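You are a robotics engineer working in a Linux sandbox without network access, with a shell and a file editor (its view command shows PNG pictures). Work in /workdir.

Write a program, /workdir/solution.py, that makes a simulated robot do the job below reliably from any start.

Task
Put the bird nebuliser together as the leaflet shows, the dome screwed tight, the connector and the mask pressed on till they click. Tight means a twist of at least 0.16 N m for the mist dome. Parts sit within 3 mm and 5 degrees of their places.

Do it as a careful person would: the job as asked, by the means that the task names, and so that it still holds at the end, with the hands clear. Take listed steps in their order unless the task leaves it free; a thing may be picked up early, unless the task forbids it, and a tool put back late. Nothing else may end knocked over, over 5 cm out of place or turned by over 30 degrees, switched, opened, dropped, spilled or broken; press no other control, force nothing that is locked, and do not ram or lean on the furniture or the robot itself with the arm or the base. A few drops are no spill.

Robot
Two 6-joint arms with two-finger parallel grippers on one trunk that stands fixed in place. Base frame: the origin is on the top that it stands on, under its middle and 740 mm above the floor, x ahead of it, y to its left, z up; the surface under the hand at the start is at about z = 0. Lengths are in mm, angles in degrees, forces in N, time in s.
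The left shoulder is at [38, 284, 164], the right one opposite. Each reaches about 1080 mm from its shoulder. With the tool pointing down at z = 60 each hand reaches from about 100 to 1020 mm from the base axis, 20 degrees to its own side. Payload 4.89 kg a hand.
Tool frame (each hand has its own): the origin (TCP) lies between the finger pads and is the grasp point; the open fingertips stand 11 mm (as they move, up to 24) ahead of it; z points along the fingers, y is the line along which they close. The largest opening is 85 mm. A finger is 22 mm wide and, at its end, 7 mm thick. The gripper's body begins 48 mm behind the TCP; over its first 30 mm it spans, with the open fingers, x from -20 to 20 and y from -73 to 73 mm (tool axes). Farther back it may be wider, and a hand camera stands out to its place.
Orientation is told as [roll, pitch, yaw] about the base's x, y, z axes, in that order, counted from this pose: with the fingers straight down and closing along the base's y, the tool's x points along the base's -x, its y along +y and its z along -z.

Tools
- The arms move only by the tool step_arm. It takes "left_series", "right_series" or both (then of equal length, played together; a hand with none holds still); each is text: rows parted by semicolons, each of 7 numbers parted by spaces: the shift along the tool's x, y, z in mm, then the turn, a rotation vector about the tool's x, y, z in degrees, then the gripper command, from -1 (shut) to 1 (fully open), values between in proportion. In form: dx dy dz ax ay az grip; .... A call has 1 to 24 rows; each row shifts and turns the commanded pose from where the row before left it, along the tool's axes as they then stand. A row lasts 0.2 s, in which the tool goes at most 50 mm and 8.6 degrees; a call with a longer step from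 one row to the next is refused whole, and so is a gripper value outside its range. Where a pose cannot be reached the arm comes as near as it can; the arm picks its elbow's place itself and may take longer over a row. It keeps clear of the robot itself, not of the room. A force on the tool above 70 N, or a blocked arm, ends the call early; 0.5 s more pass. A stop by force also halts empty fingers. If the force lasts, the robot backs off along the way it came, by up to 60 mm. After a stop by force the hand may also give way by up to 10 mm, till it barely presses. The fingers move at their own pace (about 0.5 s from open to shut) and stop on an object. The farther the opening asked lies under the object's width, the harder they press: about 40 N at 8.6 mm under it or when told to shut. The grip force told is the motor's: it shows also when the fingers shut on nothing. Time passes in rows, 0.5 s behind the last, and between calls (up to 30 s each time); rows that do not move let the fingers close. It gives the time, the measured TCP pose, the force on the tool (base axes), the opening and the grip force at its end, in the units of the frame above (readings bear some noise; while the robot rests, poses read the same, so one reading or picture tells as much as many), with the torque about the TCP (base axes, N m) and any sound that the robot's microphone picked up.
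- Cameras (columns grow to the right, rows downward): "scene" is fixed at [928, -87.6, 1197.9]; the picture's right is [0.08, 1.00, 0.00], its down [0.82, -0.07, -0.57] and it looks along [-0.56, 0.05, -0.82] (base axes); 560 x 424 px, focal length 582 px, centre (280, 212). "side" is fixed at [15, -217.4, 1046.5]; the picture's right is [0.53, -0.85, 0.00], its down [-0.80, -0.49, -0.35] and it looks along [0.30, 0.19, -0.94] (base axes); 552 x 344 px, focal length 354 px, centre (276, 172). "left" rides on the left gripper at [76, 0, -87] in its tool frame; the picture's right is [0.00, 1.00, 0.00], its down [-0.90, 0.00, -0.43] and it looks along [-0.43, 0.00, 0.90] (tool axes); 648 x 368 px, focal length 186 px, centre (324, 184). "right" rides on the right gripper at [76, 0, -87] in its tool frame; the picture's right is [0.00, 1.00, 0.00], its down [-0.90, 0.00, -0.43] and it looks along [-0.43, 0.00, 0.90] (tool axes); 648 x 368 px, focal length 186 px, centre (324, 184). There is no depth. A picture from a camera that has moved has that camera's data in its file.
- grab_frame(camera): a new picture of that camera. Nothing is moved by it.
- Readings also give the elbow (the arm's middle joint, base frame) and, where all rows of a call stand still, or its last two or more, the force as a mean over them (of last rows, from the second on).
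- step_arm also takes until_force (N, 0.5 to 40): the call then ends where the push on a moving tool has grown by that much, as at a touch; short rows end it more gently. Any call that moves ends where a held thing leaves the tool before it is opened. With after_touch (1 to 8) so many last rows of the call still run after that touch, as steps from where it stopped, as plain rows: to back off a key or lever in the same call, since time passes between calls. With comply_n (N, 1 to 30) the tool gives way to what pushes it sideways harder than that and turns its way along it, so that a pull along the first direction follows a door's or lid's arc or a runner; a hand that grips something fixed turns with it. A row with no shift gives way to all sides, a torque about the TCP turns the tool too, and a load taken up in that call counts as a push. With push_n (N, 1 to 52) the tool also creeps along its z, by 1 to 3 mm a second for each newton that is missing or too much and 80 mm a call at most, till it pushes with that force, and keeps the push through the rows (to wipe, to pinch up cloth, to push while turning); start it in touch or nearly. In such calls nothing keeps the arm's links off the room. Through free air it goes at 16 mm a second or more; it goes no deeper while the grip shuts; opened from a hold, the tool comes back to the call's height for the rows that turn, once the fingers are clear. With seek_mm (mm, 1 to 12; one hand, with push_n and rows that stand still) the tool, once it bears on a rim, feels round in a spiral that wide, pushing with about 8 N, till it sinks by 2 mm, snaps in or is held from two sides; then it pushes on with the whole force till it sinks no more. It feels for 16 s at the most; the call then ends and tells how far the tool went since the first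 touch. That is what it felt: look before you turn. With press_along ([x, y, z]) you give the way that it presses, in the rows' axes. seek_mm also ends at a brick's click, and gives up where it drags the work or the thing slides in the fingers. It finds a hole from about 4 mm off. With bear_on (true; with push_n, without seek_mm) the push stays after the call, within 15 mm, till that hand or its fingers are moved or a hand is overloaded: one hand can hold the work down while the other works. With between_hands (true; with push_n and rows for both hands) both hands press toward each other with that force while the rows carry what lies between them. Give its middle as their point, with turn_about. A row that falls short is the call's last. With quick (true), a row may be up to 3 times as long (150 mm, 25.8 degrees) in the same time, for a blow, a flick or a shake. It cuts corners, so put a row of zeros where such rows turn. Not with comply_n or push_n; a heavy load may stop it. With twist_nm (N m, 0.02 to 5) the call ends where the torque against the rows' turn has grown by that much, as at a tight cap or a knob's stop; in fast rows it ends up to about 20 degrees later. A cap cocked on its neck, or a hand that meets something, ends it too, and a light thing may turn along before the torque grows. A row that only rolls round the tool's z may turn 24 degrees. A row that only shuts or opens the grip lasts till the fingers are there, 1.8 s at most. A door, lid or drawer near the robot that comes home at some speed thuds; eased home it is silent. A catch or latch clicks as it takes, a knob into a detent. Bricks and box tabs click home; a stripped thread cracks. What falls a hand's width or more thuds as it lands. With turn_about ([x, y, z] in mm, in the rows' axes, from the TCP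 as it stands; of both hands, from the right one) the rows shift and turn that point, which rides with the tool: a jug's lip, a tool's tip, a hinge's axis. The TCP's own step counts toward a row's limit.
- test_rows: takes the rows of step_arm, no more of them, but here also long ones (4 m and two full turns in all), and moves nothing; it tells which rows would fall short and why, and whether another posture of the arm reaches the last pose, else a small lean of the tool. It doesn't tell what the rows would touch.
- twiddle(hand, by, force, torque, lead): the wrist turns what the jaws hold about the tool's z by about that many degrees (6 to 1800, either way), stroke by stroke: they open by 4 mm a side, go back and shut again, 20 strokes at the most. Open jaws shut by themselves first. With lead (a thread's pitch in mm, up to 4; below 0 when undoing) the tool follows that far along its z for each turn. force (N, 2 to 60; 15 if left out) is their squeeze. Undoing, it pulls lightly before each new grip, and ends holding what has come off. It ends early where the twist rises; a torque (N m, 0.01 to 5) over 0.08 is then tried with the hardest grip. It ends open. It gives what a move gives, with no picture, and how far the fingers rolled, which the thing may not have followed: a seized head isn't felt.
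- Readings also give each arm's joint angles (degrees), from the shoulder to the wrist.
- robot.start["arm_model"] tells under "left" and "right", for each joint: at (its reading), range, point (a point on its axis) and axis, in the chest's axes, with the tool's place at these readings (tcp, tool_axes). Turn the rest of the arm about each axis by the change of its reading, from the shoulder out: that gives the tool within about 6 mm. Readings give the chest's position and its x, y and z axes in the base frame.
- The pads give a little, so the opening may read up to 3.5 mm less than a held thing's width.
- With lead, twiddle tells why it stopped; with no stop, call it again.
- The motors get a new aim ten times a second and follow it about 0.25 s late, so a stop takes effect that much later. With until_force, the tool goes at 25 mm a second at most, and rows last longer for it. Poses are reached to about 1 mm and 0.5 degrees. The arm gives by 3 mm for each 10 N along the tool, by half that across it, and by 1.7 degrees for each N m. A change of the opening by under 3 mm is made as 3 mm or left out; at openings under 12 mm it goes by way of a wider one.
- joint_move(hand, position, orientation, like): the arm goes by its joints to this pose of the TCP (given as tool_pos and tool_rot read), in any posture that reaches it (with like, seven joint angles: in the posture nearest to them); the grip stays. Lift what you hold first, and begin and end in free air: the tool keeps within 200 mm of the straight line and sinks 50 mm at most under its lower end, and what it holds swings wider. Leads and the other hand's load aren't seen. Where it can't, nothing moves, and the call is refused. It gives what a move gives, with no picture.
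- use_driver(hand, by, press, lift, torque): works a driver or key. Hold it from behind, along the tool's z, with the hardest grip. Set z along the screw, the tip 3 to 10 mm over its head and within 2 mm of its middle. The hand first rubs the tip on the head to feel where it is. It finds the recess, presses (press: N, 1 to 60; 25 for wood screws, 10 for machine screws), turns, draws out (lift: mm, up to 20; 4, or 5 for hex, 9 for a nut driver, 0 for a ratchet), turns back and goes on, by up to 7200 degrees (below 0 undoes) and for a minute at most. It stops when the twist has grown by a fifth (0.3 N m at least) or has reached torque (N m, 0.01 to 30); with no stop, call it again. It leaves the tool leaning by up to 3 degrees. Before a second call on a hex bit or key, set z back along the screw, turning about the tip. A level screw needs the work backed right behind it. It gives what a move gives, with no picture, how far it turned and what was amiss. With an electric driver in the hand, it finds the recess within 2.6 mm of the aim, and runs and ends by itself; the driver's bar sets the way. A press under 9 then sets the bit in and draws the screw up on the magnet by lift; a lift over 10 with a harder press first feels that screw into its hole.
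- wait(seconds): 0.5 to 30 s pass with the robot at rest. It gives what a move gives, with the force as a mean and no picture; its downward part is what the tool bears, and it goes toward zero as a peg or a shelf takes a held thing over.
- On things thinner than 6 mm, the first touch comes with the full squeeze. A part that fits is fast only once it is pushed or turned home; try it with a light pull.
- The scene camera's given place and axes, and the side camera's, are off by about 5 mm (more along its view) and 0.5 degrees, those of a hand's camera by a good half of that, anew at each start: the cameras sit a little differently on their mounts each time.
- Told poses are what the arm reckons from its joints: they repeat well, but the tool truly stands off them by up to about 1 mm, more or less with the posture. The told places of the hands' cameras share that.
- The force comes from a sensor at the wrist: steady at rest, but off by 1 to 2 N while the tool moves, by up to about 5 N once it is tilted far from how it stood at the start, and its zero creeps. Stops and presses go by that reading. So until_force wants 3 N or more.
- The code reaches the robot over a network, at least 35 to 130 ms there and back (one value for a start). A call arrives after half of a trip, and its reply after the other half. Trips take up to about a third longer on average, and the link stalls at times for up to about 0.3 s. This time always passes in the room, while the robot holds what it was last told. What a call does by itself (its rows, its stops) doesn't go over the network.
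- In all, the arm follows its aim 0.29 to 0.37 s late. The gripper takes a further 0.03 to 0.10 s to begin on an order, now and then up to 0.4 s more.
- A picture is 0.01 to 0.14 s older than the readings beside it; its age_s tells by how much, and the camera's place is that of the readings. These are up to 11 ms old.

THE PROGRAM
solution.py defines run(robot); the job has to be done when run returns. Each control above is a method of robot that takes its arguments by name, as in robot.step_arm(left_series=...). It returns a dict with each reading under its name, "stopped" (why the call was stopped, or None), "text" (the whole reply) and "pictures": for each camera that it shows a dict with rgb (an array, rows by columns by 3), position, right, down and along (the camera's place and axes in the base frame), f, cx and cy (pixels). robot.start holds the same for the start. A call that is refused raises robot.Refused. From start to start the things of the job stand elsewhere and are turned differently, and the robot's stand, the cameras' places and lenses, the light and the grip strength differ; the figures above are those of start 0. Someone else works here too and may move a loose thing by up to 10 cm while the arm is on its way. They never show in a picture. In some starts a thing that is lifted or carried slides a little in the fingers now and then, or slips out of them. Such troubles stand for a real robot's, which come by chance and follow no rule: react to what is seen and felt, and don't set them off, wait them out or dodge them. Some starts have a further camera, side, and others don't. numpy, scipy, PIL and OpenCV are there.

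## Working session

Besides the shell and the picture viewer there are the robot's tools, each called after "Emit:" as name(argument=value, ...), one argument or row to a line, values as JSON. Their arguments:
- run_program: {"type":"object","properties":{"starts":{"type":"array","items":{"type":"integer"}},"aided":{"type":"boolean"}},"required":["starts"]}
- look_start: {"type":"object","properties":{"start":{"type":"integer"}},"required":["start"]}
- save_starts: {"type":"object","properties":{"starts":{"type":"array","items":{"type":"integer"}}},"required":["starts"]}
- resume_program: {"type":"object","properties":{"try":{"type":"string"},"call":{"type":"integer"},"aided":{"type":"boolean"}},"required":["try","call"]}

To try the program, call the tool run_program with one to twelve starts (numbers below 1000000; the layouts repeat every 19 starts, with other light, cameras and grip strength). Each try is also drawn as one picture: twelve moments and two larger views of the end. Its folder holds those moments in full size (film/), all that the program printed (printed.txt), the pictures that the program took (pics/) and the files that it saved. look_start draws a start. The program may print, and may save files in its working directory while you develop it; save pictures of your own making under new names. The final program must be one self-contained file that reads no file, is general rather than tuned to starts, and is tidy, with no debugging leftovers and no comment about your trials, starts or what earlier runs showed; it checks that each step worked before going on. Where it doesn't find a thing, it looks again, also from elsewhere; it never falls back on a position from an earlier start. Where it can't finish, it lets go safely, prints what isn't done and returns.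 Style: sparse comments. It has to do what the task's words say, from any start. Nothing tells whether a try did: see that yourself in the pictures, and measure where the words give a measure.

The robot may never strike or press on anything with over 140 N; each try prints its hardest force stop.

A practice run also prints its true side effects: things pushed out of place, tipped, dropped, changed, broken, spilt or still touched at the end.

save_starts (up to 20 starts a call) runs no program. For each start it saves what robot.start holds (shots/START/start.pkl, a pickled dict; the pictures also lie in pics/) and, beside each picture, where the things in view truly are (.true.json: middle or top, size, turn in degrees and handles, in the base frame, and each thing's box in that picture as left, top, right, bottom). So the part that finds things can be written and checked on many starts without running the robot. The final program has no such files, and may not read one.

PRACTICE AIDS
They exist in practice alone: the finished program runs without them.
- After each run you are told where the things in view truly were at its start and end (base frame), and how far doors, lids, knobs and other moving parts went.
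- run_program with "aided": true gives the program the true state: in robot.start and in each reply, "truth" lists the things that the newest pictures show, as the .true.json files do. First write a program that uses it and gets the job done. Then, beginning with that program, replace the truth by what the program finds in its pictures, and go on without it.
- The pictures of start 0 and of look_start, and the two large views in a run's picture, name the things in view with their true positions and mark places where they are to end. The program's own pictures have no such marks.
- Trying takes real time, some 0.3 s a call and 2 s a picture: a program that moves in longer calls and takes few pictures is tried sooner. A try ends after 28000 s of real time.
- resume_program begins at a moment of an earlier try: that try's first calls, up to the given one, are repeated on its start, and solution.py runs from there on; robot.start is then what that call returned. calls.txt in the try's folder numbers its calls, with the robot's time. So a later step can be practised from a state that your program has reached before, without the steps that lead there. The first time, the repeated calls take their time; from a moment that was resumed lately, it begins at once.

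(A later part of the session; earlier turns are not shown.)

```bash
cd /workdir && cat dev/p4_rig.py dev/p5_plan.py
```

```text
# ---------------------------------------------------------------- moving

PARKED = {hand: pointing_down([400, 520 * SIDE[hand], 380]) for hand in HANDS}


class Rig:
    """The robot's controls in base-frame poses, with paths kept clear of the known solids."""

    def __init__(self, robot, room):
        self.robot, self.room, self.state = robot, room, robot.start
        self.arms = {hand: Arm(robot.start, hand) for hand in HANDS}
        self.asked = {hand: 85.0 for hand in HANDS}
        self.load = {hand: np.zeros((0, 3)) for hand in HANDS}
        self.aim = {hand: self.pose(hand) for hand in HANDS}
        self.clicks = self.setbacks = 0
        self.random = np.random.default_rng(0)

    def call(self, control, **arguments):
        try:
            self.state = getattr(self.robot, control)(**arguments)
        except self.robot.Refused as refusal:
            raise Trouble(f"{control} was refused: {refusal}")
        self.clicks += any(sound in str(self.state.get("heard")) for sound in ("snap", "click"))
        return self.state

    def whim(self):
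        """A chance term for choices, so that what failed is not repeated in just the same way."""
        return self.random.normal(0, min(self.setbacks, 4) * 0.6)

    def pose(self, hand):
        turn = Rotation.from_euler("xyz", self.state[hand + "_tool_rot"], degrees=True)
        return Pose(np.array(self.state[hand + "_tool_pos"], float), turn.as_matrix() @ DOWN)

    def joints(self, hand):
        return self.arms[hand].joints(self.pose(hand), limited=False)

    def opening(self, hand):
        return self.state[hand + "_grip_width"]

    def points(self, hand):
        return np.concatenate([hand_points(self.opening(hand)), self.load[hand]])

    def rest_of_robot(self, hand, parked=True):
        arm = self.arms[OTHER[hand]]
        tool = PARKED[OTHER[hand]] if parked else self.pose(OTHER[hand])
        links = arm.chain(arm.joints(tool) if parked else self.joints(OTHER[hand]))[2]
        return (MAST + [rod(a[0], b[0], r + 42) for a, b, r in links]
                + [block(tool, (-60, -80, -130), (105, 80, 40))])

    def rows(self, hand, poses):
        rows, at = [], self.aim[hand]
        for pose in poses:
            step = at.inv() @ pose
            turn = Rotation.from_matrix(step.R).as_rotvec(degrees=True)
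            rows.append([*step.p, *turn, self.asked[hand] / 42.5 - 1])
            at = pose
        return rows

    @staticmethod
    def series(hand, rows):
        return {hand + "_series": ";".join(" ".join(f"{v:.3f}" for v in row) for row in rows)}

    def play(self, hand, poses, **options):
        """Runs through the poses, and tells whether a touch that was felt for ended it."""
        for first in range(0, len(poses), 24):
            batch = poses[first:first + 24]
            reply = self.call("step_arm", **self.series(hand, self.rows(hand, batch)), **options)
            stop, at = reply["stopped"], self.pose(hand)
            miss = max(np.linalg.norm(at.p - batch[-1].p), at.angle_to(batch[-1]))
            # The arm follows its aim in steps of a millimetre, so the aim is reckoned, not read.
            self.aim[hand] = at if stop or miss > 2 or "push_n" in options else batch[-1].toward(at, 0.25)
            if stop and ("was asked" in stop or "seek_mm" in options and "blocked" not in stop):
                return True
            if stop or miss > 5 and "push_n" not in options:
                raise Trouble(stop.partition(";")[0] if stop else f"the {hand} hand fell short")
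        return False

    def in_reach(self, hand, poses):
        sparse = poses[::-math.ceil(len(poses) / 24)][::-1]
        try:
            reply = self.robot.test_rows(**self.series(hand, self.rows(hand, sparse)))
        except self.robot.Refused:
            return False
        return "every row is in reach" in reply["text"]

    def straight(self, hand, goal, step):
        at = self.aim[hand]
        count = max(1, math.ceil(max(np.linalg.norm(goal.p - at.p) / step, at.angle_to(goal) / 6)))
        return [at.toward(goal, (i + 1) / count) for i in range(count)]

    def slide(self, hand, goal, step=25, **options):
        return self.play(hand, self.straight(hand, goal, step), **options)

    def hold_still(self, hand, rows=2, **options):
        return self.play(hand, [self.aim[hand]] * rows, **options)

    def set_fingers(self, hand, opening):
        self.asked[hand] = float(np.clip(opening, 0, 85))
        self.hold_still(hand, 1)
        return self.opening(hand)

    def sweep(self, hand, stations, step, turn):
        """Joint angles along straight joint-space legs, no two of them more than a step apart."""
        qs = []
        for a, b in zip(stations, stations[1:]):
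            p, R, _ = self.arms[hand].chain(np.linspace(a, b, 13))
            turns = Rotation.from_matrix(R[:-1].transpose(0, 2, 1) @ R[1:]).magnitude()
            need = max(np.linalg.norm(np.diff(p, axis=0), axis=1).max() / step, np.degrees(turns.max()) / turn)
            qs += list(np.linspace(a, b, max(1, math.ceil(12 * need)) + 1)[1:])
        return np.array(qs)

    def path(self, hand, stations, step):
        return [Pose(p, R) for p, R in zip(*self.arms[hand].chain(self.sweep(hand, stations, step, 8))[:2])]

    def detours(self, hand, start, goal, passable):
        """Lists of joint angles that may lead from the start to the goal, the plainest first."""
        arm, random = self.arms[hand], self.random
        yield [start, goal]
        ends = arm.tool(start), arm.tool(goal)
        top = max(end.p[2] for end in ends)
        for height in (top, top + 50, top + 110, top + 200, 400):
            vias = [arm.joints(end.shifted(max(height - end.p[2], 0) * Z)) for end in ends]
            yield [start, *(q for q in vias if q is not None), goal]
        # Clear legs branch out from both ends, up into the open, until two branches can be joined.
        trees = [[start]], [[goal]]
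        for side in (0, 1) * 150:
            branch, other = (trees[i][random.integers(len(trees[i]))] for i in (side, 1 - side))
            at = arm.tool(branch[-1])
            if random.uniform() < 0.5:
                tool = at.shifted(random.uniform(30, 160) * unit(random.normal(0, 0.7, 3) + Z - at.axis / 2))
            else:
                tool = arm.tool(branch[-1] + random.uniform(0, 0.7) * (other[-1] - branch[-1]))
                tool = tool.shifted(random.uniform() * (random.uniform([180, -300, 200], [450, 300, 480]) - tool.p))
            q = arm.joints(tool)
            if q is not None and tool.p[2] > min(at.p[2], 220) and len(branch) < 4 and passable([branch[-1], q]):
                trees[side].append(branch + [q])
                yield (branch + [q] + other[::-1])[::1 - 2 * side]

    def routes(self, hand, start, goal, points, step):
        """Lists of poses that lead from the joint angles to the goal with room to spare."""
        def passable(stations):
            qs = self.sweep(hand, stations, 16, 7)
            away = np.linalg.norm(arm.chain(qs)[0][:, None] - ends, axis=-1)
            needed = np.minimum((tight - 3 + 0.1 * away).min(1), 22)
            return all((clearance(arm, qs[some], points, solids) >= needed[some]).all()
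                       for some in (slice(0, None, 5), slice(None)))

        arm = self.arms[hand]
        end = arm.joints(goal)
        if end is None:
            return
        solids = self.rest_of_robot(hand, parked=False) + self.room.solids()
        tight, ends = clearance(arm, [start, end], points, solids), arm.chain([start, end])[0]
        for stations in filter(passable, self.detours(hand, start, end, passable)):
            yield self.path(hand, stations, step)

    def travel(self, hand, goal):
        """Goes to the goal if there is a clear way, and tells whether there was."""
        step = 30 if len(self.load[hand]) else 45
        for poses in itertools.islice(self.routes(hand, self.joints(hand), goal, self.points(hand), step), 5):
            if self.in_reach(hand, poses):
                self.play(hand, poses)
                return True
        return False

    def park(self, hand):
        if np.linalg.norm(self.pose(hand).p - PARKED[hand].p) > 10 and not self.travel(hand, PARKED[hand]):
            raise Trouble(f"the {hand} hand has no clear way back")

# ---------------------------------------------------------------- choosing grips

@dataclass
class Room:
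    """What is known of the table: the compressor, the leaflet and the parts."""
    unit: Pose = None
    leaflet: Pose = None
    loose: dict = field(default_factory=dict)
    fitted: dict = field(default_factory=dict)

    def solids(self, without=None):
        solids = [block(ORIGIN, (690, -700, 0), (900, 700, 120)), block(ORIGIN, (740, -700, 0), (900, 700, 300))]
        solids.append(stand(self.leaflet) if self.leaflet else block(ORIGIN, (330, -500, 0), (800, 500, 268)))
        if self.unit:
            solids += [block(self.unit, *CASE), drum(self.unit, NECK_RADIUS, 0, CUP.mouth),
                       block(self.unit, (-12, -75, 0), (12, 126, 6))]
        for part, pose in {**self.loose, **self.fitted}.items():
            if part is not without:
                solids += drums(part, pose)
        return solids

    def on_stack(self, part):
        return np.linalg.norm((part.middle(self.loose[part]) - self.unit.p)[:2]) < NECK_RADIUS + part.radius

    def on_seat(self, part):
        x, y, z = self.loose[part].p - self.unit.p
        return angle(self.loose[part].axis, Z) < 4 and math.hypot(x, y) < 3 and part.seat - 3 < z < part.start + 2.5

    def neighbours(self, part):
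        """The other loose parts that crowd this one, the nearest first."""
        gaps = {other: np.linalg.norm(other.middle(pose) - part.middle(self.loose[part]))
                for other, pose in self.loose.items() if other is not part}
        return sorted((other for other in gaps if gaps[other] < 130), key=gaps.get)

    def top(self):
        """The level of the highest thing on the compressor."""
        return max([CUP.mouth] + [pose.p[2] + part.length for part, pose in self.fitted.items()])


def drums(part, pose, wider_than=0):
    return [drum(pose, max(band)[0], band[0][1], band[-1][1]) for band in part.bands if 2 * max(band)[0] > wider_than]


SLACK = 16      # how much wider than a part the fingers open
BITE = 11       # how far the fingertips reach past its axis
BACK_OFF = 55


@dataclass
class Move:
    """A way to take a part and to put it down again, on its seat or in the open."""
    grasp: Pose
    width: float
    slack: float = SLACK
    score: float = 0.0
    hand: str = None
    release: Pose = None
    seats: bool = False


def grip_at(part, pose, point, y, tilt, width, slack):
    """The move that shuts the fingers along y on this point, reaching past it as far as what lies below allows."""
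    z = spin(y, tilt) @ unit(np.cross(y, np.cross(y, Z)))
    x = np.cross(y, z)
    corner = 11 * abs(x[2]) + ((width + slack) / 2 + 7) * abs(y[2])
    bite = min(BITE, (point[2] - part.lowest(pose) - 3.5 - corner) / -z[2])
    tool = Pose(point - (tip_reach(width) - bite) * z, np.stack([x, y, z], 1))
    # The hand's camera should see the part from the side, to tell how it sits in the fingers.
    sight = angle(tool @ CAMERA - part.middle(pose), pose.axis)
    score = -angle(z, -Z) ** 2 / 450 - max(abs(sight - 90) - 56, 0) / 2
    return Move(tool, width, slack, score) if bite >= 2 else None


def grasps(part, pose, grips, tilts, cramped=False):
    """Moves that take the part across its axis; in a cramped place also askew, off-centre or by its ends."""
    standing, slack = abs(pose.axis[2]) > 0.95, SLACK / 2 if cramped else SLACK
    if standing:
        lines = [unit(np.cross(pose.axis, heading(a))) for a in range(0, 360, 15)]
    else:
        rolls = (0, -12, 12, -25, 25) if cramped else (0,)
        lines = [s * spin(pose.axis, roll) @ unit(np.cross(Z, pose.axis)) for s in (1, -1) for roll in rolls]
    for width, low, high in grips:
        fingers, wider = hand_points(width), drums(part, pose, width + 2)
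        for y, tilt in itertools.product(lines, tilts):
            cos = -spin(y, tilt) @ unit(np.cross(y, np.cross(y, Z))) @ pose.axis
            inset = BITE * abs(cos) + 11 * math.sqrt(max(1 - cos * cos, 0))
            levels = [low + inset if cos > 0.45 else high - inset if cos < -0.45 else (low + high) / 2]
            for level in levels + [max(low - 2, 0), min(high + 2, part.length)] * cramped:
                move = grip_at(part, pose, pose @ (level * Z), y, tilt, width, slack)
                if move and all(solid(move.grasp @ fingers).min() > 0.5 for solid in wider):
                    yield replace(move, score=move.score - abs(level - levels[0]) / 8 - 8 * abs(y[2]))
    if cramped and abs(pose.axis[2]) < 0.1 and part.radius < 20:
        for s, tilt in itertools.product((1, -1), tilts):
            move = grip_at(part, pose, part.middle(pose), s * pose.axis, tilt, part.length, slack)
            yield from [move] if move else []


class Planner:
    def __init__(self, rig, room):
        self.rig, self.room = rig, room

    def gaps(self, hand, tools, opening, solids):
        """For each pose, the gap left as the hand opens or shuts there, backs off or lifts."""
        arm, gaps, stations = self.rig.arms[hand], np.full(len(tools), -99.0), {}
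        for i, tool in enumerate(tools):
            qs = [arm.joints(tool.shifted(BACK_OFF * way)) for way in (0, -tool.axis / 2, -tool.axis, Z)]
            if tool.axis[2] < -0.42 and all(q is not None for q in qs):
                stations[i] = qs
        if stations:
            found = clearance(arm, np.concatenate(list(stations.values())), hand_points(min(opening, 85)), solids, -8)
            gaps[list(stations)] = found.reshape(-1, 4).min(1)
        return gaps

    def strain(self, hand, tool):
        q = self.rig.arms[hand].joints(tool)
        return abs(q[5]) / 60 + abs(q[4] - 90) / 30 + abs(q[2] - 110) / 30 + self.rig.whim()

    def roomiest(self, hand, tools, width, solids):
        """The best of these poses to let go at, as (score, pose)."""
        return max([(min(gap, 30) / 3 - self.strain(hand, tool), tool)
                    for gap, tool in zip(self.gaps(hand, tools, width + SLACK, solids), tools) if gap > 1],
                   key=lambda option: option[0], default=(0.0, None))

    def seating(self, part, hand, held, width):
        tools = [Pose(self.room.unit.p + part.seat * Z, spin(Z, a)) @ held.inv() for a in range(0, 360, 15)]
        solids = [lambda p, solid=solid: solid(p) + 6 for solid in self.room.solids(part)]
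        return self.roomiest(hand, tools, width, self.rig.rest_of_robot(hand) + solids)

    @staticmethod
    def leans(part):
        return (0, 10, 25)[:2 + part.squat] + part.rests[1:]

    def landing(self, part, spot, awkward, hand, held, width):
        """The best pose to set the held part down at the spot, as upright as the grip allows."""
        solids = self.rig.rest_of_robot(hand) + self.room.solids(part)
        level = math.degrees(math.atan2(held.axis[0], -held.axis[2]))
        for lean in self.leans(part) if abs(held.axis[1]) < 0.5 else (90,):
            tools = []
            pitches = {level + lean, level - lean} if abs(held.axis[1]) < 0.5 else (0,)
            for yaw, pitch in itertools.product(range(0, 360, 30), pitches):
                tool = pointing_down(0 * Z, yaw, pitch)
                goal = part.resting(spot, (tool @ held).axis)
                if tool.axis[2] < -0.42 and not (lean > 45 and awkward(goal)):
                    tool = tool.shifted(goal.p - (tool @ held).p)
                    tools.append(tool.shifted(max(2 - (tool @ hand_points(width))[:, 2].min(), 0) * Z))
            score, tool = self.roomiest(hand, tools, width, solids)
            if tool:
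                return score - lean / 4, tool
        return 0.0, None

    def clear(self, part, pose, moves):
        """Those of the moves that a hand has room for, and in which its camera keeps the part in sight."""
        eyes = [move.grasp @ (CAMERA - back * Z) for move in moves for back in (0, BACK_OFF)]
        sights = in_sight(eyes, part.middle(pose), self.room.solids(part)).reshape(-1, 2).min(1)
        moves = [replace(move, score=move.score - 6 * (1 - seen)) for move, seen in zip(moves, sights) if seen > 0.4]
        found = []
        for hand, opening in itertools.product(HANDS, {move.width + move.slack for move in moves}):
            some = [move for move in moves if move.width + move.slack == opening]
            solids = self.rig.rest_of_robot(hand) + self.room.solids(part)
            nearby = np.linalg.norm(self.rig.pose(hand).p - some[0].grasp.p) < 250
            for move, gap in zip(some, self.gaps(hand, [move.grasp for move in some], opening, solids)):
                if gap > move.slack / 5:
                    score = move.score + min(gap, 14) + 2 * nearby - self.strain(hand, move.grasp)
                    found.append(replace(move, hand=hand, score=score))
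        return found

    def completed(self, moves, pose, find_release):
        """The best of the moves for which there is a place to let go, the best first."""
        releases, complete = {}, []
        for move in sorted(moves, key=lambda move: -move.score):
            held = move.grasp.inv() @ pose
            key = move.hand, move.width, *np.round(50 * held.axis), *np.round(held.p / 2)
            if key not in releases and sum(bool(release) for _, release in releases.values()) < 30:
                releases[key] = find_release(move.hand, held, move.width)
            score, release = releases.get(key, (0.0, None))
            if release:
                tilt = angle(release.axis, -Z)
                score += move.score - tilt ** 2 / 450 - 2 * (tilt > 3)
                complete.append(replace(move, release=release, score=score))
        return sorted(complete, key=lambda move: -move.score)[:10]

    def direct(self, part, pose):
        """Moves that take the part straight to its seat."""
        tilts = (0, -12, 12, -25, 25) if abs(pose.axis[2]) > 0.95 else range(-60, 61, 5)
        moves = [replace(move, seats=True) for move in grasps(part, pose, part.grips[:1], tilts)
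                 if angle(move.grasp.axis, -pose.axis) <= 61]
        return self.completed(self.clear(part, pose, moves), pose, functools.partial(self.seating, part))

    def free_spots(self, part, near):
        grid = np.array([(x, y, 30.0) for x in range(140, 480, 20) for y in range(-400, 401, 20)])
        bases = [rod(b * [1, 1, 0], b, 150) for b in (arm.base * arm.flip for arm in self.rig.arms.values())]
        free = np.min([solid(grid) for solid in self.room.solids(part) + MAST + bases], axis=0)
        score = np.minimum(free, 120) - 0.1 * np.linalg.norm(grid - near, axis=1)
        spots = []
        for i in np.argsort(-score):
            if free[i] > part.length / 2 + 20 and all(np.linalg.norm(grid[i] - s) > 90 for s in spots):
                spots.append(grid[i])
        return spots[:4]

    def staged(self, part, pose, cramped):
        """Moves that set the part down in the open, and more nearly upright where they can."""
        def awkward(goal):
            key = tuple(np.round(np.append(goal.p, 20 * goal.axis)))
            if key not in known:
                raising = [move for move in grasps(part, goal, part.grips, (-45, 45))
                           if angle(move.grasp.axis, -goal.axis) < angle(goal.axis, Z) - 40]
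                known[key] = not self.clear(part, goal, raising)
            return known[key]

        def raises(move):
            return angle((move.release @ move.grasp.inv() @ pose).axis, Z) < angle(pose.axis, Z) - 25

        tilts = (0, -20, 20, -45, 45) if abs(pose.axis[2]) > 0.95 or cramped else range(-55, 56, 10)
        moves, known = self.clear(part, pose, list(grasps(part, pose, part.grips, tilts, cramped))), {}
        found = [(move.score + 20 * raises(move) - 2 * rank, move)
                 for rank, spot in enumerate(self.free_spots(part, pose.p))
                 for move in self.completed(moves, pose, functools.partial(self.landing, part, spot, awkward))]
        return [move for _, move in sorted(found, key=lambda option: -option[0])]

    def moves(self, part, pose, to_seat):
        yield from self.direct(part, pose) if to_seat else ()
        for cramped in (False, True):
            yield from self.staged(part, pose, cramped)

    def lanes(self, part, pose):
        """Bearings and lengths along which the part can slide, each with a score for the room at its end."""
        solids = self.room.solids(part) + MAST
        for bearing, length in itertools.product(range(0, 360, 15), (60, 130)):
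            lane = pose @ part.points() + np.linspace(0, length, 10)[:, None, None] * heading(bearing)
            free = np.min([solid(lane).min(1) for solid in solids], axis=0)
            if free.min() > min(free[0], 3) - 2:
                yield bearing, length, min(free[-1], 60) / 3 - length / 25 + self.rig.whim()

    def pushes(self, part, pose):
        """Strokes of the shut fingers that slide the part toward the open, as (hand, from, to); the best first."""
        foot, own = part.middle(pose) * [1, 1, 0] + (part.lowest(pose) + 11) * Z, drums(part, pose)
        solids = {hand: self.rig.rest_of_robot(hand) + self.room.solids(part) for hand in HANDS}
        options = [(score - abs(pitch) / 8 - abs(aside) / 3, bearing, length, turn, pitch, aside)
                   for bearing, length, score in self.lanes(part, pose) for turn in range(0, 360, 90)
                   for pitch in (0, -20, 20, -40, 40) for aside in (0, -9, 9)]
        for _, bearing, length, turn, pitch, aside in sorted(options, reverse=True):
            tool = pointing_down(foot + aside * heading(bearing + 90), bearing + turn, pitch)
            tool = tool.shifted(-tip_reach(0) * tool.axis)
            while min(solid(tool @ hand_points(0)).min() for solid in own) < 8:
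                tool = tool.shifted(-4 * heading(bearing))
            tools = [tool.shifted(far * heading(bearing)) for far in np.linspace(0, length + 8, 5)]
            for hand in HANDS:
                if (self.gaps(hand, tools[:1], 0, solids[hand] + own)[0] > 4
                        and self.gaps(hand, tools[1:], 0, solids[hand]).min() > 4):
                    yield hand, tool, tools[-1]
```

```bash
cd /workdir && cat dev/p6_eyes.py dev/p7_job.py
```

```text
# ---------------------------------------------------------------- looking

BALL = unit(corners((-1, -1, -1), (1, 1, 1)).tolist() + [s * e for e in np.eye(3) for s in (1, -1)])
STATIONS = ((380, 200, 380, -15), (290, 200, 400, 10), (400, 470, 380, 0), (520, 300, 420, -5), (230, 170, 330, 25))


class Eyes:
    """Takes the hands' pictures and keeps the room up to date with them."""

    def __init__(self, rig, room):
        self.rig, self.room = rig, room
        self.lens = {hand: rig.pose(hand).inv() @ camera_pose(rig.state["pictures"][hand]) for hand in HANDS}
        self.mount = {hand: ORIGIN for hand in HANDS}
        self.grey = {hand: None for hand in HANDS}

    def view(self, hand, picture):
        rig, room = self.rig, self.room
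        tool = camera_pose(picture) @ self.lens[hand].inv()
        boxes = [((-20, -38, -104), (20, 38, -57))] + hand_boxes(rig.opening(hand))[4:]
        body = [corners((-52, -52, 0), (52, 52, 85)), corners((-112, -33, 80), (79, 33, 106)),
                np.concatenate([end + 26 * BALL for end in ([0, 0, 100], [-225, 0, 1100])]),
                rig.pose(OTHER[hand]) @ corners((-55, -75, -130), (100, 75, 25))]
        for side in HANDS:
            links = rig.arms[side].chain(rig.joints(side))[2][:5 if side == hand else 8]
            body += [np.concatenate([a + 1.2 * r * BALL, b + 1.2 * r * BALL]) for a, b, r in links]
        if room.leaflet:
            body.append(room.leaflet @ np.array([(x, y, z) for x, z in ((-3, 0), (150, 272), (198, 0))
                                                 for y in (-214, 214)]))
        scenery = [pose @ part.points() for part, pose in room.fitted.items()]
        if room.unit:
            scenery += [room.unit @ corners(*CASE), room.unit @ np.concatenate([26 * RING + h * Z for h in (50, 66)])]
        view = View(picture, self.mount[hand], [tool @ corners(*box) for box in boxes], body, scenery, self.grey[hand])
        view.tool, self.grey[hand] = tool, view.grey
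        return view

    def look(self, hand):
        self.rig.call("wait", seconds=0.5)
        return self.view(hand, self.rig.robot.grab_frame(camera=hand)["pictures"][hand])

    def overlook(self):
        """Pairs of pictures from high above the table, from one station after another."""
        for x, y, z, pitch in STATIONS:
            hands = sorted(HANDS, key=lambda hand: SIDE[hand] * self.rig.pose(hand).p[1])
            yield [self.look(hand) for hand in hands
                   if self.rig.travel(hand, pointing_down([x, SIDE[hand] * y, z], 0, pitch))]

    def viewpoints(self, hand, target, distance, pitches, earlier, part):
        """Tool poses that show the target ahead of the fingers, unlike the earlier ones; the best first."""
        arm, lens, start = self.rig.arms[hand], self.lens[hand], self.rig.joints(hand)
        solids, points = self.rig.rest_of_robot(hand) + self.room.solids(part), hand_points(85)
        everything, ray, found = solids + self.room.solids(), lens.R @ unit([0, -0.24, 1]), []
        for yaw, pitch, far in itertools.product(range(0, 360, 30), pitches, (1, 1.3, 1.7)):
            R = pointing_down(Z, yaw, pitch).R
            tool = Pose(target - R @ (far * distance * ray + lens.p), R)
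            q = arm.joints(tool)
            if q is None or (tool @ points)[:, 2].min() < 85 or clearance(arm, q, points, everything) < 22:
                continue
            seen, turns = in_sight(tool @ lens.p, target, solids)[0], [tool.angle_to(other) for other in earlier]
            found.append((6 * seen + min(turns + [75]) / 15 - 4 * far - pitches.index(pitch) / 2
                          - abs(q - start).max() / 80 - abs(q[5]) / 120 + self.rig.whim() / 3, tool))
        return [tool for _, tool in sorted(found, key=lambda option: -option[0])]

    def inspect(self, hand, target, distance, pitches, part=None, views=()):
        """One more close picture of the target, from a new side."""
        self.rig.park(OTHER[hand])
        if self.rig.asked[hand] < 85:
            self.rig.set_fingers(hand, 85)
        for tool in self.viewpoints(hand, target, distance, pitches, [view.tool for view in views], part)[:8]:
            if self.rig.travel(hand, tool):
                return self.look(hand)
        raise Trouble(f"the {hand} hand finds no place to look from")

    def review(self, views, sure, sought=None):
        """Notes where the pictures show loose parts that are missing or have moved."""
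        for part in PARTS[len(self.room.fitted):]:
            dome, known = self.room.fitted.get(DOME) or self.room.loose.get(DOME), self.room.loose.get(part)
            for view in views if part is CONNECTOR and dome else ():
                view.collar = view.cover([dome @ np.concatenate([32 * RING + h * Z for h in (-3, 19)])])
            if not known or agreement(guise(part, known), known, views, 0.1) < 0.6:
                score, pose = identify(part, views, self.room.unit, part is sought)
                if score > (0.8 if known else sure):
                    self.room.loose[part] = pose

    def find_furniture(self):
        views = []
        for pair in self.overlook():
            views += pair
            if len(views) > 2:
                self.room.leaflet, self.room.unit = find_leaflet(views), find_compressor(views)
                if self.room.leaflet and self.room.unit:
                    return
        raise Trouble("the compressor or the leaflet is not to be seen")

    def find_neck(self, hand):
        """Calibrates the hand's camera on the deck, and tells where this arm has the compressor."""
        views = []
        for pitches in [(0, 15, -15), (0, 15, -15), (-25, 30, 0), (30, -25, 0)] * 2:
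            views.append(self.inspect(hand, self.room.unit @ [0, 28, DECK], 160, pitches, views=views[-3:]))
            if len(views) >= 4:
                mount, compressor, share = calibrate(views, ORIGIN, self.room.unit)
                if share > 0.8:
                    self.mount[hand], self.room.unit = mount, compressor
                    return compressor.p
        raise Trouble(f"the {hand} camera does not make out the compressor")

    def search(self, sought=None, empty=()):
        """Looks over the table, but for the spots known to be empty, until the part or every part is found."""
        views, sure = [], 0.66
        for pair in self.overlook():
            for view in pair:
                view.hidden |= view.cover([spot + 30 * BALL for spot in empty])
            views += pair
            if len(views) > 2:
                self.review(views[-4:], sure, sought)
                if all(part in self.room.loose for part in ([sought] if sought else PARTS)):
                    return
                sure -= 0.03

    def nearer_hand(self, point):
        return min(HANDS, key=lambda hand: np.linalg.norm(self.rig.pose(hand).p - point) / 4 - SIDE[hand] * point[1])

    def locate(self, part):
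        """Finds the loose part, and measures its pose from close by."""
        empty = []
        for _ in range(5):
            if part not in self.room.loose:
                self.search(part, empty[1:])
            before = self.room.loose.setdefault(part, upright(self.room.unit.p + part.start * Z))
            target, views = part.middle(before), []
            hand = self.nearer_hand(target)
            for _ in range(2):
                views.append(self.inspect(hand, target, 190, (-22, 40, 10), part, views))
            del self.room.loose[part]
            self.review(views, 0.7, part)
            pose = self.room.loose.get(part)
            if not pose:
                empty.append(target)
            elif np.linalg.norm(part.middle(pose) - target) < 50:
                if part is CUP and sum(right_way_round(pose, view) for view in views) < -0.2 * pose.axis @ before.axis:
                    self.room.loose[part] = CUP.flipped(pose)
                return
        raise Trouble(f"the {part.name} is not to be seen")

# ---------------------------------------------------------------- the job

@dataclass
class Hold:
    hand: str
    part: Part
    pose: Pose      # of the part, in the tool's frame
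    width: float


class Job:
    def __init__(self, robot):
        self.room = Room()
        self.rig = Rig(robot, self.room)
        self.eyes = Eyes(self.rig, self.room)
        self.planner = Planner(self.rig, self.room)
        self.neck = {}
        self.hold = None
        self.fastenings = 0     # tries at fastening the part since it was set in

    def prepare(self):
        for hand in HANDS:
            at = self.rig.pose(hand)
            self.rig.slide(hand, at.shifted(max(390 - at.p[2], 0) * Z), step=45)
        self.eyes.find_furniture()
        for hand in HANDS:
            self.neck[hand] = self.eyes.find_neck(hand)
        self.eyes.search()

    def keep(self, hold):
        self.hold = hold
        self.rig.load[hold.hand] = hold.pose @ hold.part.points()

    def level(self):
        """How high the bottom of the held part is."""
        return (self.rig.pose(self.hold.hand) @ self.hold.pose).p[2] - self.neck[self.hold.hand][2]

    def gripping(self):
        return -5 < self.rig.opening(self.hold.hand) - self.hold.width < 3

    def reach_for(self, part, to_seat):
        """Brings a hand to just short of a grip on the part, if any can get at it."""
        rig = self.rig
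        for move in self.planner.moves(part, self.room.loose[part], to_seat):
            rig.park(OTHER[move.hand])
            rig.asked[move.hand] = min(move.width + move.slack, 85)
            if (rig.travel(move.hand, move.grasp.shifted(-BACK_OFF * move.grasp.axis))
                    and rig.in_reach(move.hand, [move.grasp, move.grasp.shifted(BACK_OFF * Z)])):
                return move
        return None

    def make_room(self, part):
        """Moves a part that crowds this one into the open."""
        for other in self.room.neighbours(part):
            self.eyes.locate(other)
            move = self.reach_for(other, to_seat=False)
            if move:
                self.take(other, move)
                return self.set_down(move.release)
        self.push_out(part)

    def push_out(self, part):
        """Slides a part that no grip can get at some way along the table."""
        rig = self.rig
        for hand, start, end in itertools.islice(self.planner.pushes(part, self.room.loose[part]), 10):
            rig.park(OTHER[hand])
            rig.set_fingers(hand, 0)
            if rig.travel(hand, start.shifted(-BACK_OFF * start.axis)) and rig.in_reach(hand, [start, end]):
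                if not rig.slide(hand, start, step=5, until_force=6):
                    rig.slide(hand, end, step=5, until_force=7)
                    self.room.loose[part] = self.room.loose[part].shifted((rig.pose(hand).p - start.p) * [1, 1, 0])
                return self.back_off(hand)
        raise Trouble(f"no hand can get at the {part.name}")

    def follow(self, part, hand, grasp):
        """Looks at the part once more, and moves the grip with it if it is still about there."""
        before = self.room.loose[part]
        view, looks = self.eyes.look(hand), guise(part, before)
        pose, share = refine(looks, [view], slid_on_table(part, before), (1, 1, 1.5), (4, 2, 2),
                             veil(part, before, self.room.unit))
        if share < 0.45 and likeness(looks, pose, view)[0] < 0.75:
            del self.room.loose[part]
            self.eyes.review([view], 0.7)
            raise Trouble(f"the {part.name} is not where it was")
        if wrong_way_round(part, pose, view):
            self.room.loose[part] = part.flipped(pose)
            raise Trouble(f"the {part.name} lies the other way round")
        self.room.loose[part] = pose
        return grasp.turned(swing(before.axis, pose.axis), before.p).shifted(pose.p - before.p)

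    def take(self, part, move):
        rig, hand = self.rig, move.hand
        try:
            grasp = self.follow(part, hand, move.grasp)
            rig.slide(hand, grasp.shifted(-45 * grasp.axis))
            if rig.slide(hand, grasp, step=5, until_force=6):
                raise Trouble(f"the fingers met something on their way to the {part.name}")
            grasp = self.follow(part, hand, grasp)
            if np.linalg.norm(grasp.p - rig.pose(hand).p) > 1.5:
                rig.slide(hand, grasp)
        except Trouble:
            self.back_off(hand)
            raise
        rig.set_fingers(hand, 0)
        held = rig.pose(hand).inv() @ self.room.loose[part]
        # The pads centre the part between them and square it up.
        middle = part.middle(held)
        square = held.axis * ([1, 0, 1] if abs(held.axis[1]) < 0.5 else Y)
        held = held.turned(swing(held.axis, square), middle).shifted(-middle[1] * Y)
        self.keep(Hold(hand, part, held, move.width))
        if not self.gripping():
            self.let_go()
            raise Trouble(f"the fingers missed the {part.name}")
        before = self.room.loose.pop(part)
        if not self.lift(BACK_OFF):
            self.room.loose[part], self.fastenings = before, 1
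            self.let_go()
            raise Trouble(f"the {part.name} is stuck")

    def lift(self, by):
        """Raises the held part, unless it has caught on something; tells whether it came."""
        rig, hand = self.rig, self.hold.hand
        at = rig.pose(hand)
        if rig.slide(hand, at.shifted(12 * Z), step=2.5, until_force=20):
            rig.slide(hand, at, step=3)
            return False
        rig.slide(hand, at.shifted(by * Z), step=15)
        self.check()
        return True

    def check(self):
        if not self.gripping():
            raise Trouble(f"the {self.hold.part.name} has left its grip")

    def carry(self, goal):
        if not self.rig.travel(self.hold.hand, goal):
            raise Trouble(f"no clear way with the {self.hold.part.name}")
        self.check()

    def look_at_hold(self):
        """Measures where the part now sits in the fingers, and tells how far its bottom has moved."""
        hold, view = self.hold, self.eyes.look(self.hold.hand)
        self.check()
        pose, share = in_hand(hold.part, hold.pose, view)
        if share < 0.5:
            raise Trouble(f"the {hold.part.name} is not to be made out in the fingers")
        if wrong_way_round(hold.part, view.tool @ pose, view):
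            self.keep(replace(hold, pose=hold.part.flipped(pose)))
            raise Trouble(f"the {hold.part.name} is upside down")
        self.keep(replace(hold, pose=pose))
        return np.linalg.norm(pose.p - hold.pose.p)

    def back_off(self, hand):
        at = self.rig.pose(hand)
        for _ in range(2):
            with contextlib.suppress(Trouble):
                return self.rig.slide(hand, at.shifted(-BACK_OFF * at.axis), step=12)

    def let_go(self):
        hand = self.hold.hand
        self.rig.set_fingers(hand, max(self.hold.width, self.rig.opening(hand)) + SLACK)
        self.hold, self.rig.load[hand] = None, np.zeros((0, 3))
        self.back_off(hand)

    def lower_and_let_go(self, release):
        hold = self.hold
        self.rig.slide(hold.hand, release.shifted(-4 * Z), step=4, until_force=5)
        self.room.loose[hold.part] = self.rig.pose(hold.hand) @ hold.pose
        self.let_go()

    def set_down(self, release=None):
        """Puts the held part on a free spot of the table."""
        rig, hold = self.rig, self.hold
        spots = self.planner.free_spots(hold.part, rig.pose(hold.hand).p)
        releases = (self.planner.landing(hold.part, spot, lambda pose: False, hold.hand, hold.pose, hold.width)[1]
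                    for spot in spots)
        for release in itertools.chain([release], releases):
            if release and rig.travel(hold.hand, release.shifted(35 * Z)) and rig.in_reach(hold.hand, [release]):
                self.check()
                return self.lower_and_let_go(release)
        raise Trouble(f"no place to put the {hold.part.name} down")

    def over_seat(self, tool, level):
        """This tool pose, changed just so much that the held part stands on the neck's axis at the level."""
        part = tool @ self.hold.pose
        return tool.turned(swing(part.axis, Z), part.p).shifted(self.neck[self.hold.hand] + level * Z - part.p)

    def line_up(self, release):
        rig, hand, part = self.rig, self.hold.hand, self.hold.part
        hover = self.room.top() + 16
        for _ in range(4):
            self.carry(self.over_seat(release, hover))
            moved = self.look_at_hold()
            release = self.over_seat(release, part.seat)
            if moved < 3 and rig.in_reach(hand, [release]):
                rig.slide(hand, self.over_seat(release, hover - 8), step=8)
                return release
            release = self.planner.seating(part, hand, self.hold.pose, self.hold.width)[1]
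            if not release:
                break
        raise Trouble(f"the {part.name} has shifted in the fingers")

    def press(self, force, **options):
        hand = self.hold.hand
        down = (self.rig.pose(hand).R.T @ -Z).tolist()
        self.rig.hold_still(hand, 3, push_n=force, press_along=down, **options)

    def insert(self, release):
        """Lowers the held part into or onto what takes it, feeling for the way in, and lets it go."""
        rig, hand, part = self.rig, self.hold.hand, self.hold.part
        inside = (part.start + part.mouth) / 2
        for _ in range(3):
            release = self.line_up(release)
            for force in (5, 8):
                if self.level() > part.start + 1.5:
                    rig.slide(hand, release.shifted(-3 * Z), step=3, until_force=force)
                    self.check()
            if self.level() > inside:
                self.press(12, seek_mm=4)
                self.check()
            if self.level() <= inside or not self.lift(self.room.top() + 16 - self.level()):
                self.room.loose[part] = upright(self.room.unit.p + self.level() * Z)
                return self.let_go()
        raise Trouble(f"the {part.name} does not go in")

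    def from_above(self, hand, part, level, width, turns=(0,)):
        """Brings the hand, pointing down, to just over the part on the neck; tells its pose at the level."""
        self.rig.park(OTHER[hand])
        solids, found = self.rig.rest_of_robot(hand) + replace(self.room, fitted={}).solids(part), []
        for yaw in range(0, 360, 30):
            tools = [pointing_down(self.neck[hand] + level * Z, yaw + turn) for turn in turns]
            gap = self.planner.gaps(hand, tools, width + SLACK, solids).min()
            if gap > 3:
                found.append((max(self.planner.strain(hand, tool) for tool in tools) - min(gap, 15), yaw, tools[0]))
        top = self.room.loose[part].p[2] + part.length
        for _, _, tool in sorted(found)[:4]:
            if self.rig.travel(hand, tool.shifted(max(top + 45 - level, 20) * Z)):
                return tool
        raise Trouble("no way to come at the neck from above")

    def around_dome(self, hand, turn):
        """Puts the open fingers round the dome on the neck, with room to roll by the turn."""
        self.rig.asked[hand] = 75
        level = self.room.loose[DOME].p[2] - self.room.unit.p[2] + 37
        tool = self.from_above(hand, DOME, level, 59, np.linspace(0, turn, 5))
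        if self.rig.slide(hand, tool, step=5, until_force=8):
            self.back_off(hand)
            raise Trouble("the fingers met the dome")
        return tool

    def twiddle(self, hand, by, torque):
        reply = self.rig.call("twiddle", hand=hand, by=by, force=20, torque=torque, lead=math.copysign(3, by))
        self.rig.aim[hand], self.rig.asked[hand] = self.rig.pose(hand), 75
        return "torque asked" in str(reply["stopped"])

    def screw(self, hand):
        rig, tool, tight = self.rig, self.around_dome(hand, -200), 0
        for _ in range(6):
            tight = tight + 1 if self.twiddle(hand, 1440, 0.35) else 0
            if tight == 2:
                break
            wound_back = tool.shifted((rig.pose(hand).p[2] - tool.p[2]) * Z)
            rig.play(hand, rig.path(hand, [rig.joints(hand), rig.arms[hand].joints(wound_back, limited=False)], 20))
        self.back_off(hand)
        if tight < 2:
            raise Trouble("the dome does not come tight")

    def unscrew(self, hand):
        self.around_dome(hand, 200)
        self.twiddle(hand, -1440, 1.0)
        self.rig.hold_still(hand)
        self.back_off(hand)

    def click_home(self, hand, part):
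        """Presses on the part's top with the fingertips, harder each time, until it has clicked."""
        rig, clicks = self.rig, self.rig.clicks
        opening = rig.asked[hand] = 32 if part is MASK else 0
        tool = self.from_above(hand, part, part.seat + part.length + tip_reach(opening), opening)
        rig.slide(hand, tool.shifted(12 * Z))
        rig.slide(hand, tool.shifted(-3 * Z), step=2, until_force=6)
        for force in (14, 22, 30, 38, 45, 52, 52):
            if rig.clicks == clicks:
                rig.hold_still(hand, 3, push_n=force)
        self.back_off(hand)
        if not rig.clicks:
            raise Trouble(f"the {part.name} does not click")

    def sits(self, hand, part, view=None):
        """Whether a picture shows the part on its seat, the right way up."""
        seat = upright(self.neck[hand] + part.seat * Z)
        view = view or self.eyes.inspect(hand, part.middle(seat), 170, (-30, -15, 45), part)
        pose, share = refine(part, [view], lambda x: seat @ nudge([*x, 0]), (0.7, 0.7, 4, 2, 2), floor=part.veil)
        return (share > 0.45 and np.linalg.norm(part.middle(pose) - part.middle(seat)) < 3.5
                and angle(pose.axis, Z) < 5 and not wrong_way_round(part, pose, view))

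    def fasten(self, hand, part, view=None):
        self.fastenings += 1
        if part is DOME:
            self.screw(hand)
        elif part in (CONNECTOR, MASK):
            self.click_home(hand, part)
        if not self.sits(hand, part, view):
            raise Trouble(f"the {part.name} does not sit right")
        del self.room.loose[part]
        self.room.fitted[part] = upright(self.room.unit.p + part.seat * Z)
        self.rig.setbacks = self.fastenings = 0
        print(f"The {part.name} is in place.")

    def advance(self, part):
        """Brings the part one step nearer to being fitted, from wherever it now is."""
        room, hand = self.room, self.eyes.nearer_hand(self.room.unit.p)
        self.eyes.locate(part)
        if room.on_seat(part) and self.fastenings < 3:
            return self.fasten(hand, part)
        if part is DOME and self.fastenings and room.on_stack(part):
            self.fastenings = 0
            return self.unscrew(hand)
        # A setback may have knocked what lies loose in the neck.
        unsure = self.rig.setbacks > 0 and part in (BAFFLE, DOME)
        if unsure and not room.on_stack(part):
            below = PARTS[PARTS.index(part) - 1]
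            if not self.sits(hand, below):
                room.loose[below] = room.fitted.pop(below)
                raise Trouble(f"the {below.name} no longer sits right")
        move = self.reach_for(part, to_seat=not (unsure and room.on_stack(part)))
        if not move:
            return self.make_room(part)
        self.take(part, move)
        self.rig.clicks = self.fastenings = 0
        if not move.seats:
            return self.set_down(move.release)
        self.insert(move.release)
        self.fasten(move.hand, part, self.eyes.look(move.hand) if part in (CUP, BAFFLE) else None)

    def free_hand(self):
        """Sets down what is held; after a slip, notes where the part may have come to lie."""
        if self.hold and self.gripping():
            self.set_down()
        elif self.hold:
            part, below = self.hold.part, (self.rig.pose(self.hold.hand) @ self.hold.pose).p
            self.let_go()
            if np.linalg.norm((below - self.room.unit.p)[:2]) < NECK_RADIUS:
                self.room.loose[part] = upright(self.room.unit.p + part.start * Z)

    def assemble(self):
        steps, troubles = collections.Counter(), collections.Counter()
        while len(self.room.fitted) < len(PARTS):
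            part = PARTS[len(self.room.fitted)]
            steps[part] += 1
            if steps[part] > 14:
                raise Trouble(f"the {part.name} could not be fitted")
            try:
                if len(self.neck) < len(HANDS):
                    self.prepare()
                self.free_hand()
                self.advance(part)
            except Trouble as trouble:
                troubles[part, str(trouble)] += 1
                if troubles[part, str(trouble)] > 5:
                    raise
                print(f"Trying again: {trouble}.")
                self.rig.setbacks += 1

    def withdraw(self):
        with contextlib.suppress(Trouble):
            self.free_hand()
        if self.hold:
            tool = self.rig.pose(self.hold.hand)
            with contextlib.suppress(Trouble):
                self.lower_and_let_go(tool.shifted(-self.hold.part.lowest(tool @ self.hold.pose) * Z))
        for hand in sorted(HANDS, key=lambda hand: -SIDE[hand] * self.rig.pose(hand).p[1]):
            with contextlib.suppress(Trouble):
                self.rig.park(hand)


def run(robot):
    job = Job(robot)
    try:
        job.assemble()
    except Trouble as trouble:
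        print(f"Stopped: {trouble}.")
        print("Not fitted:", ", ".join(part.name for part in PARTS if part not in job.room.fitted))
    job.withdraw()
```

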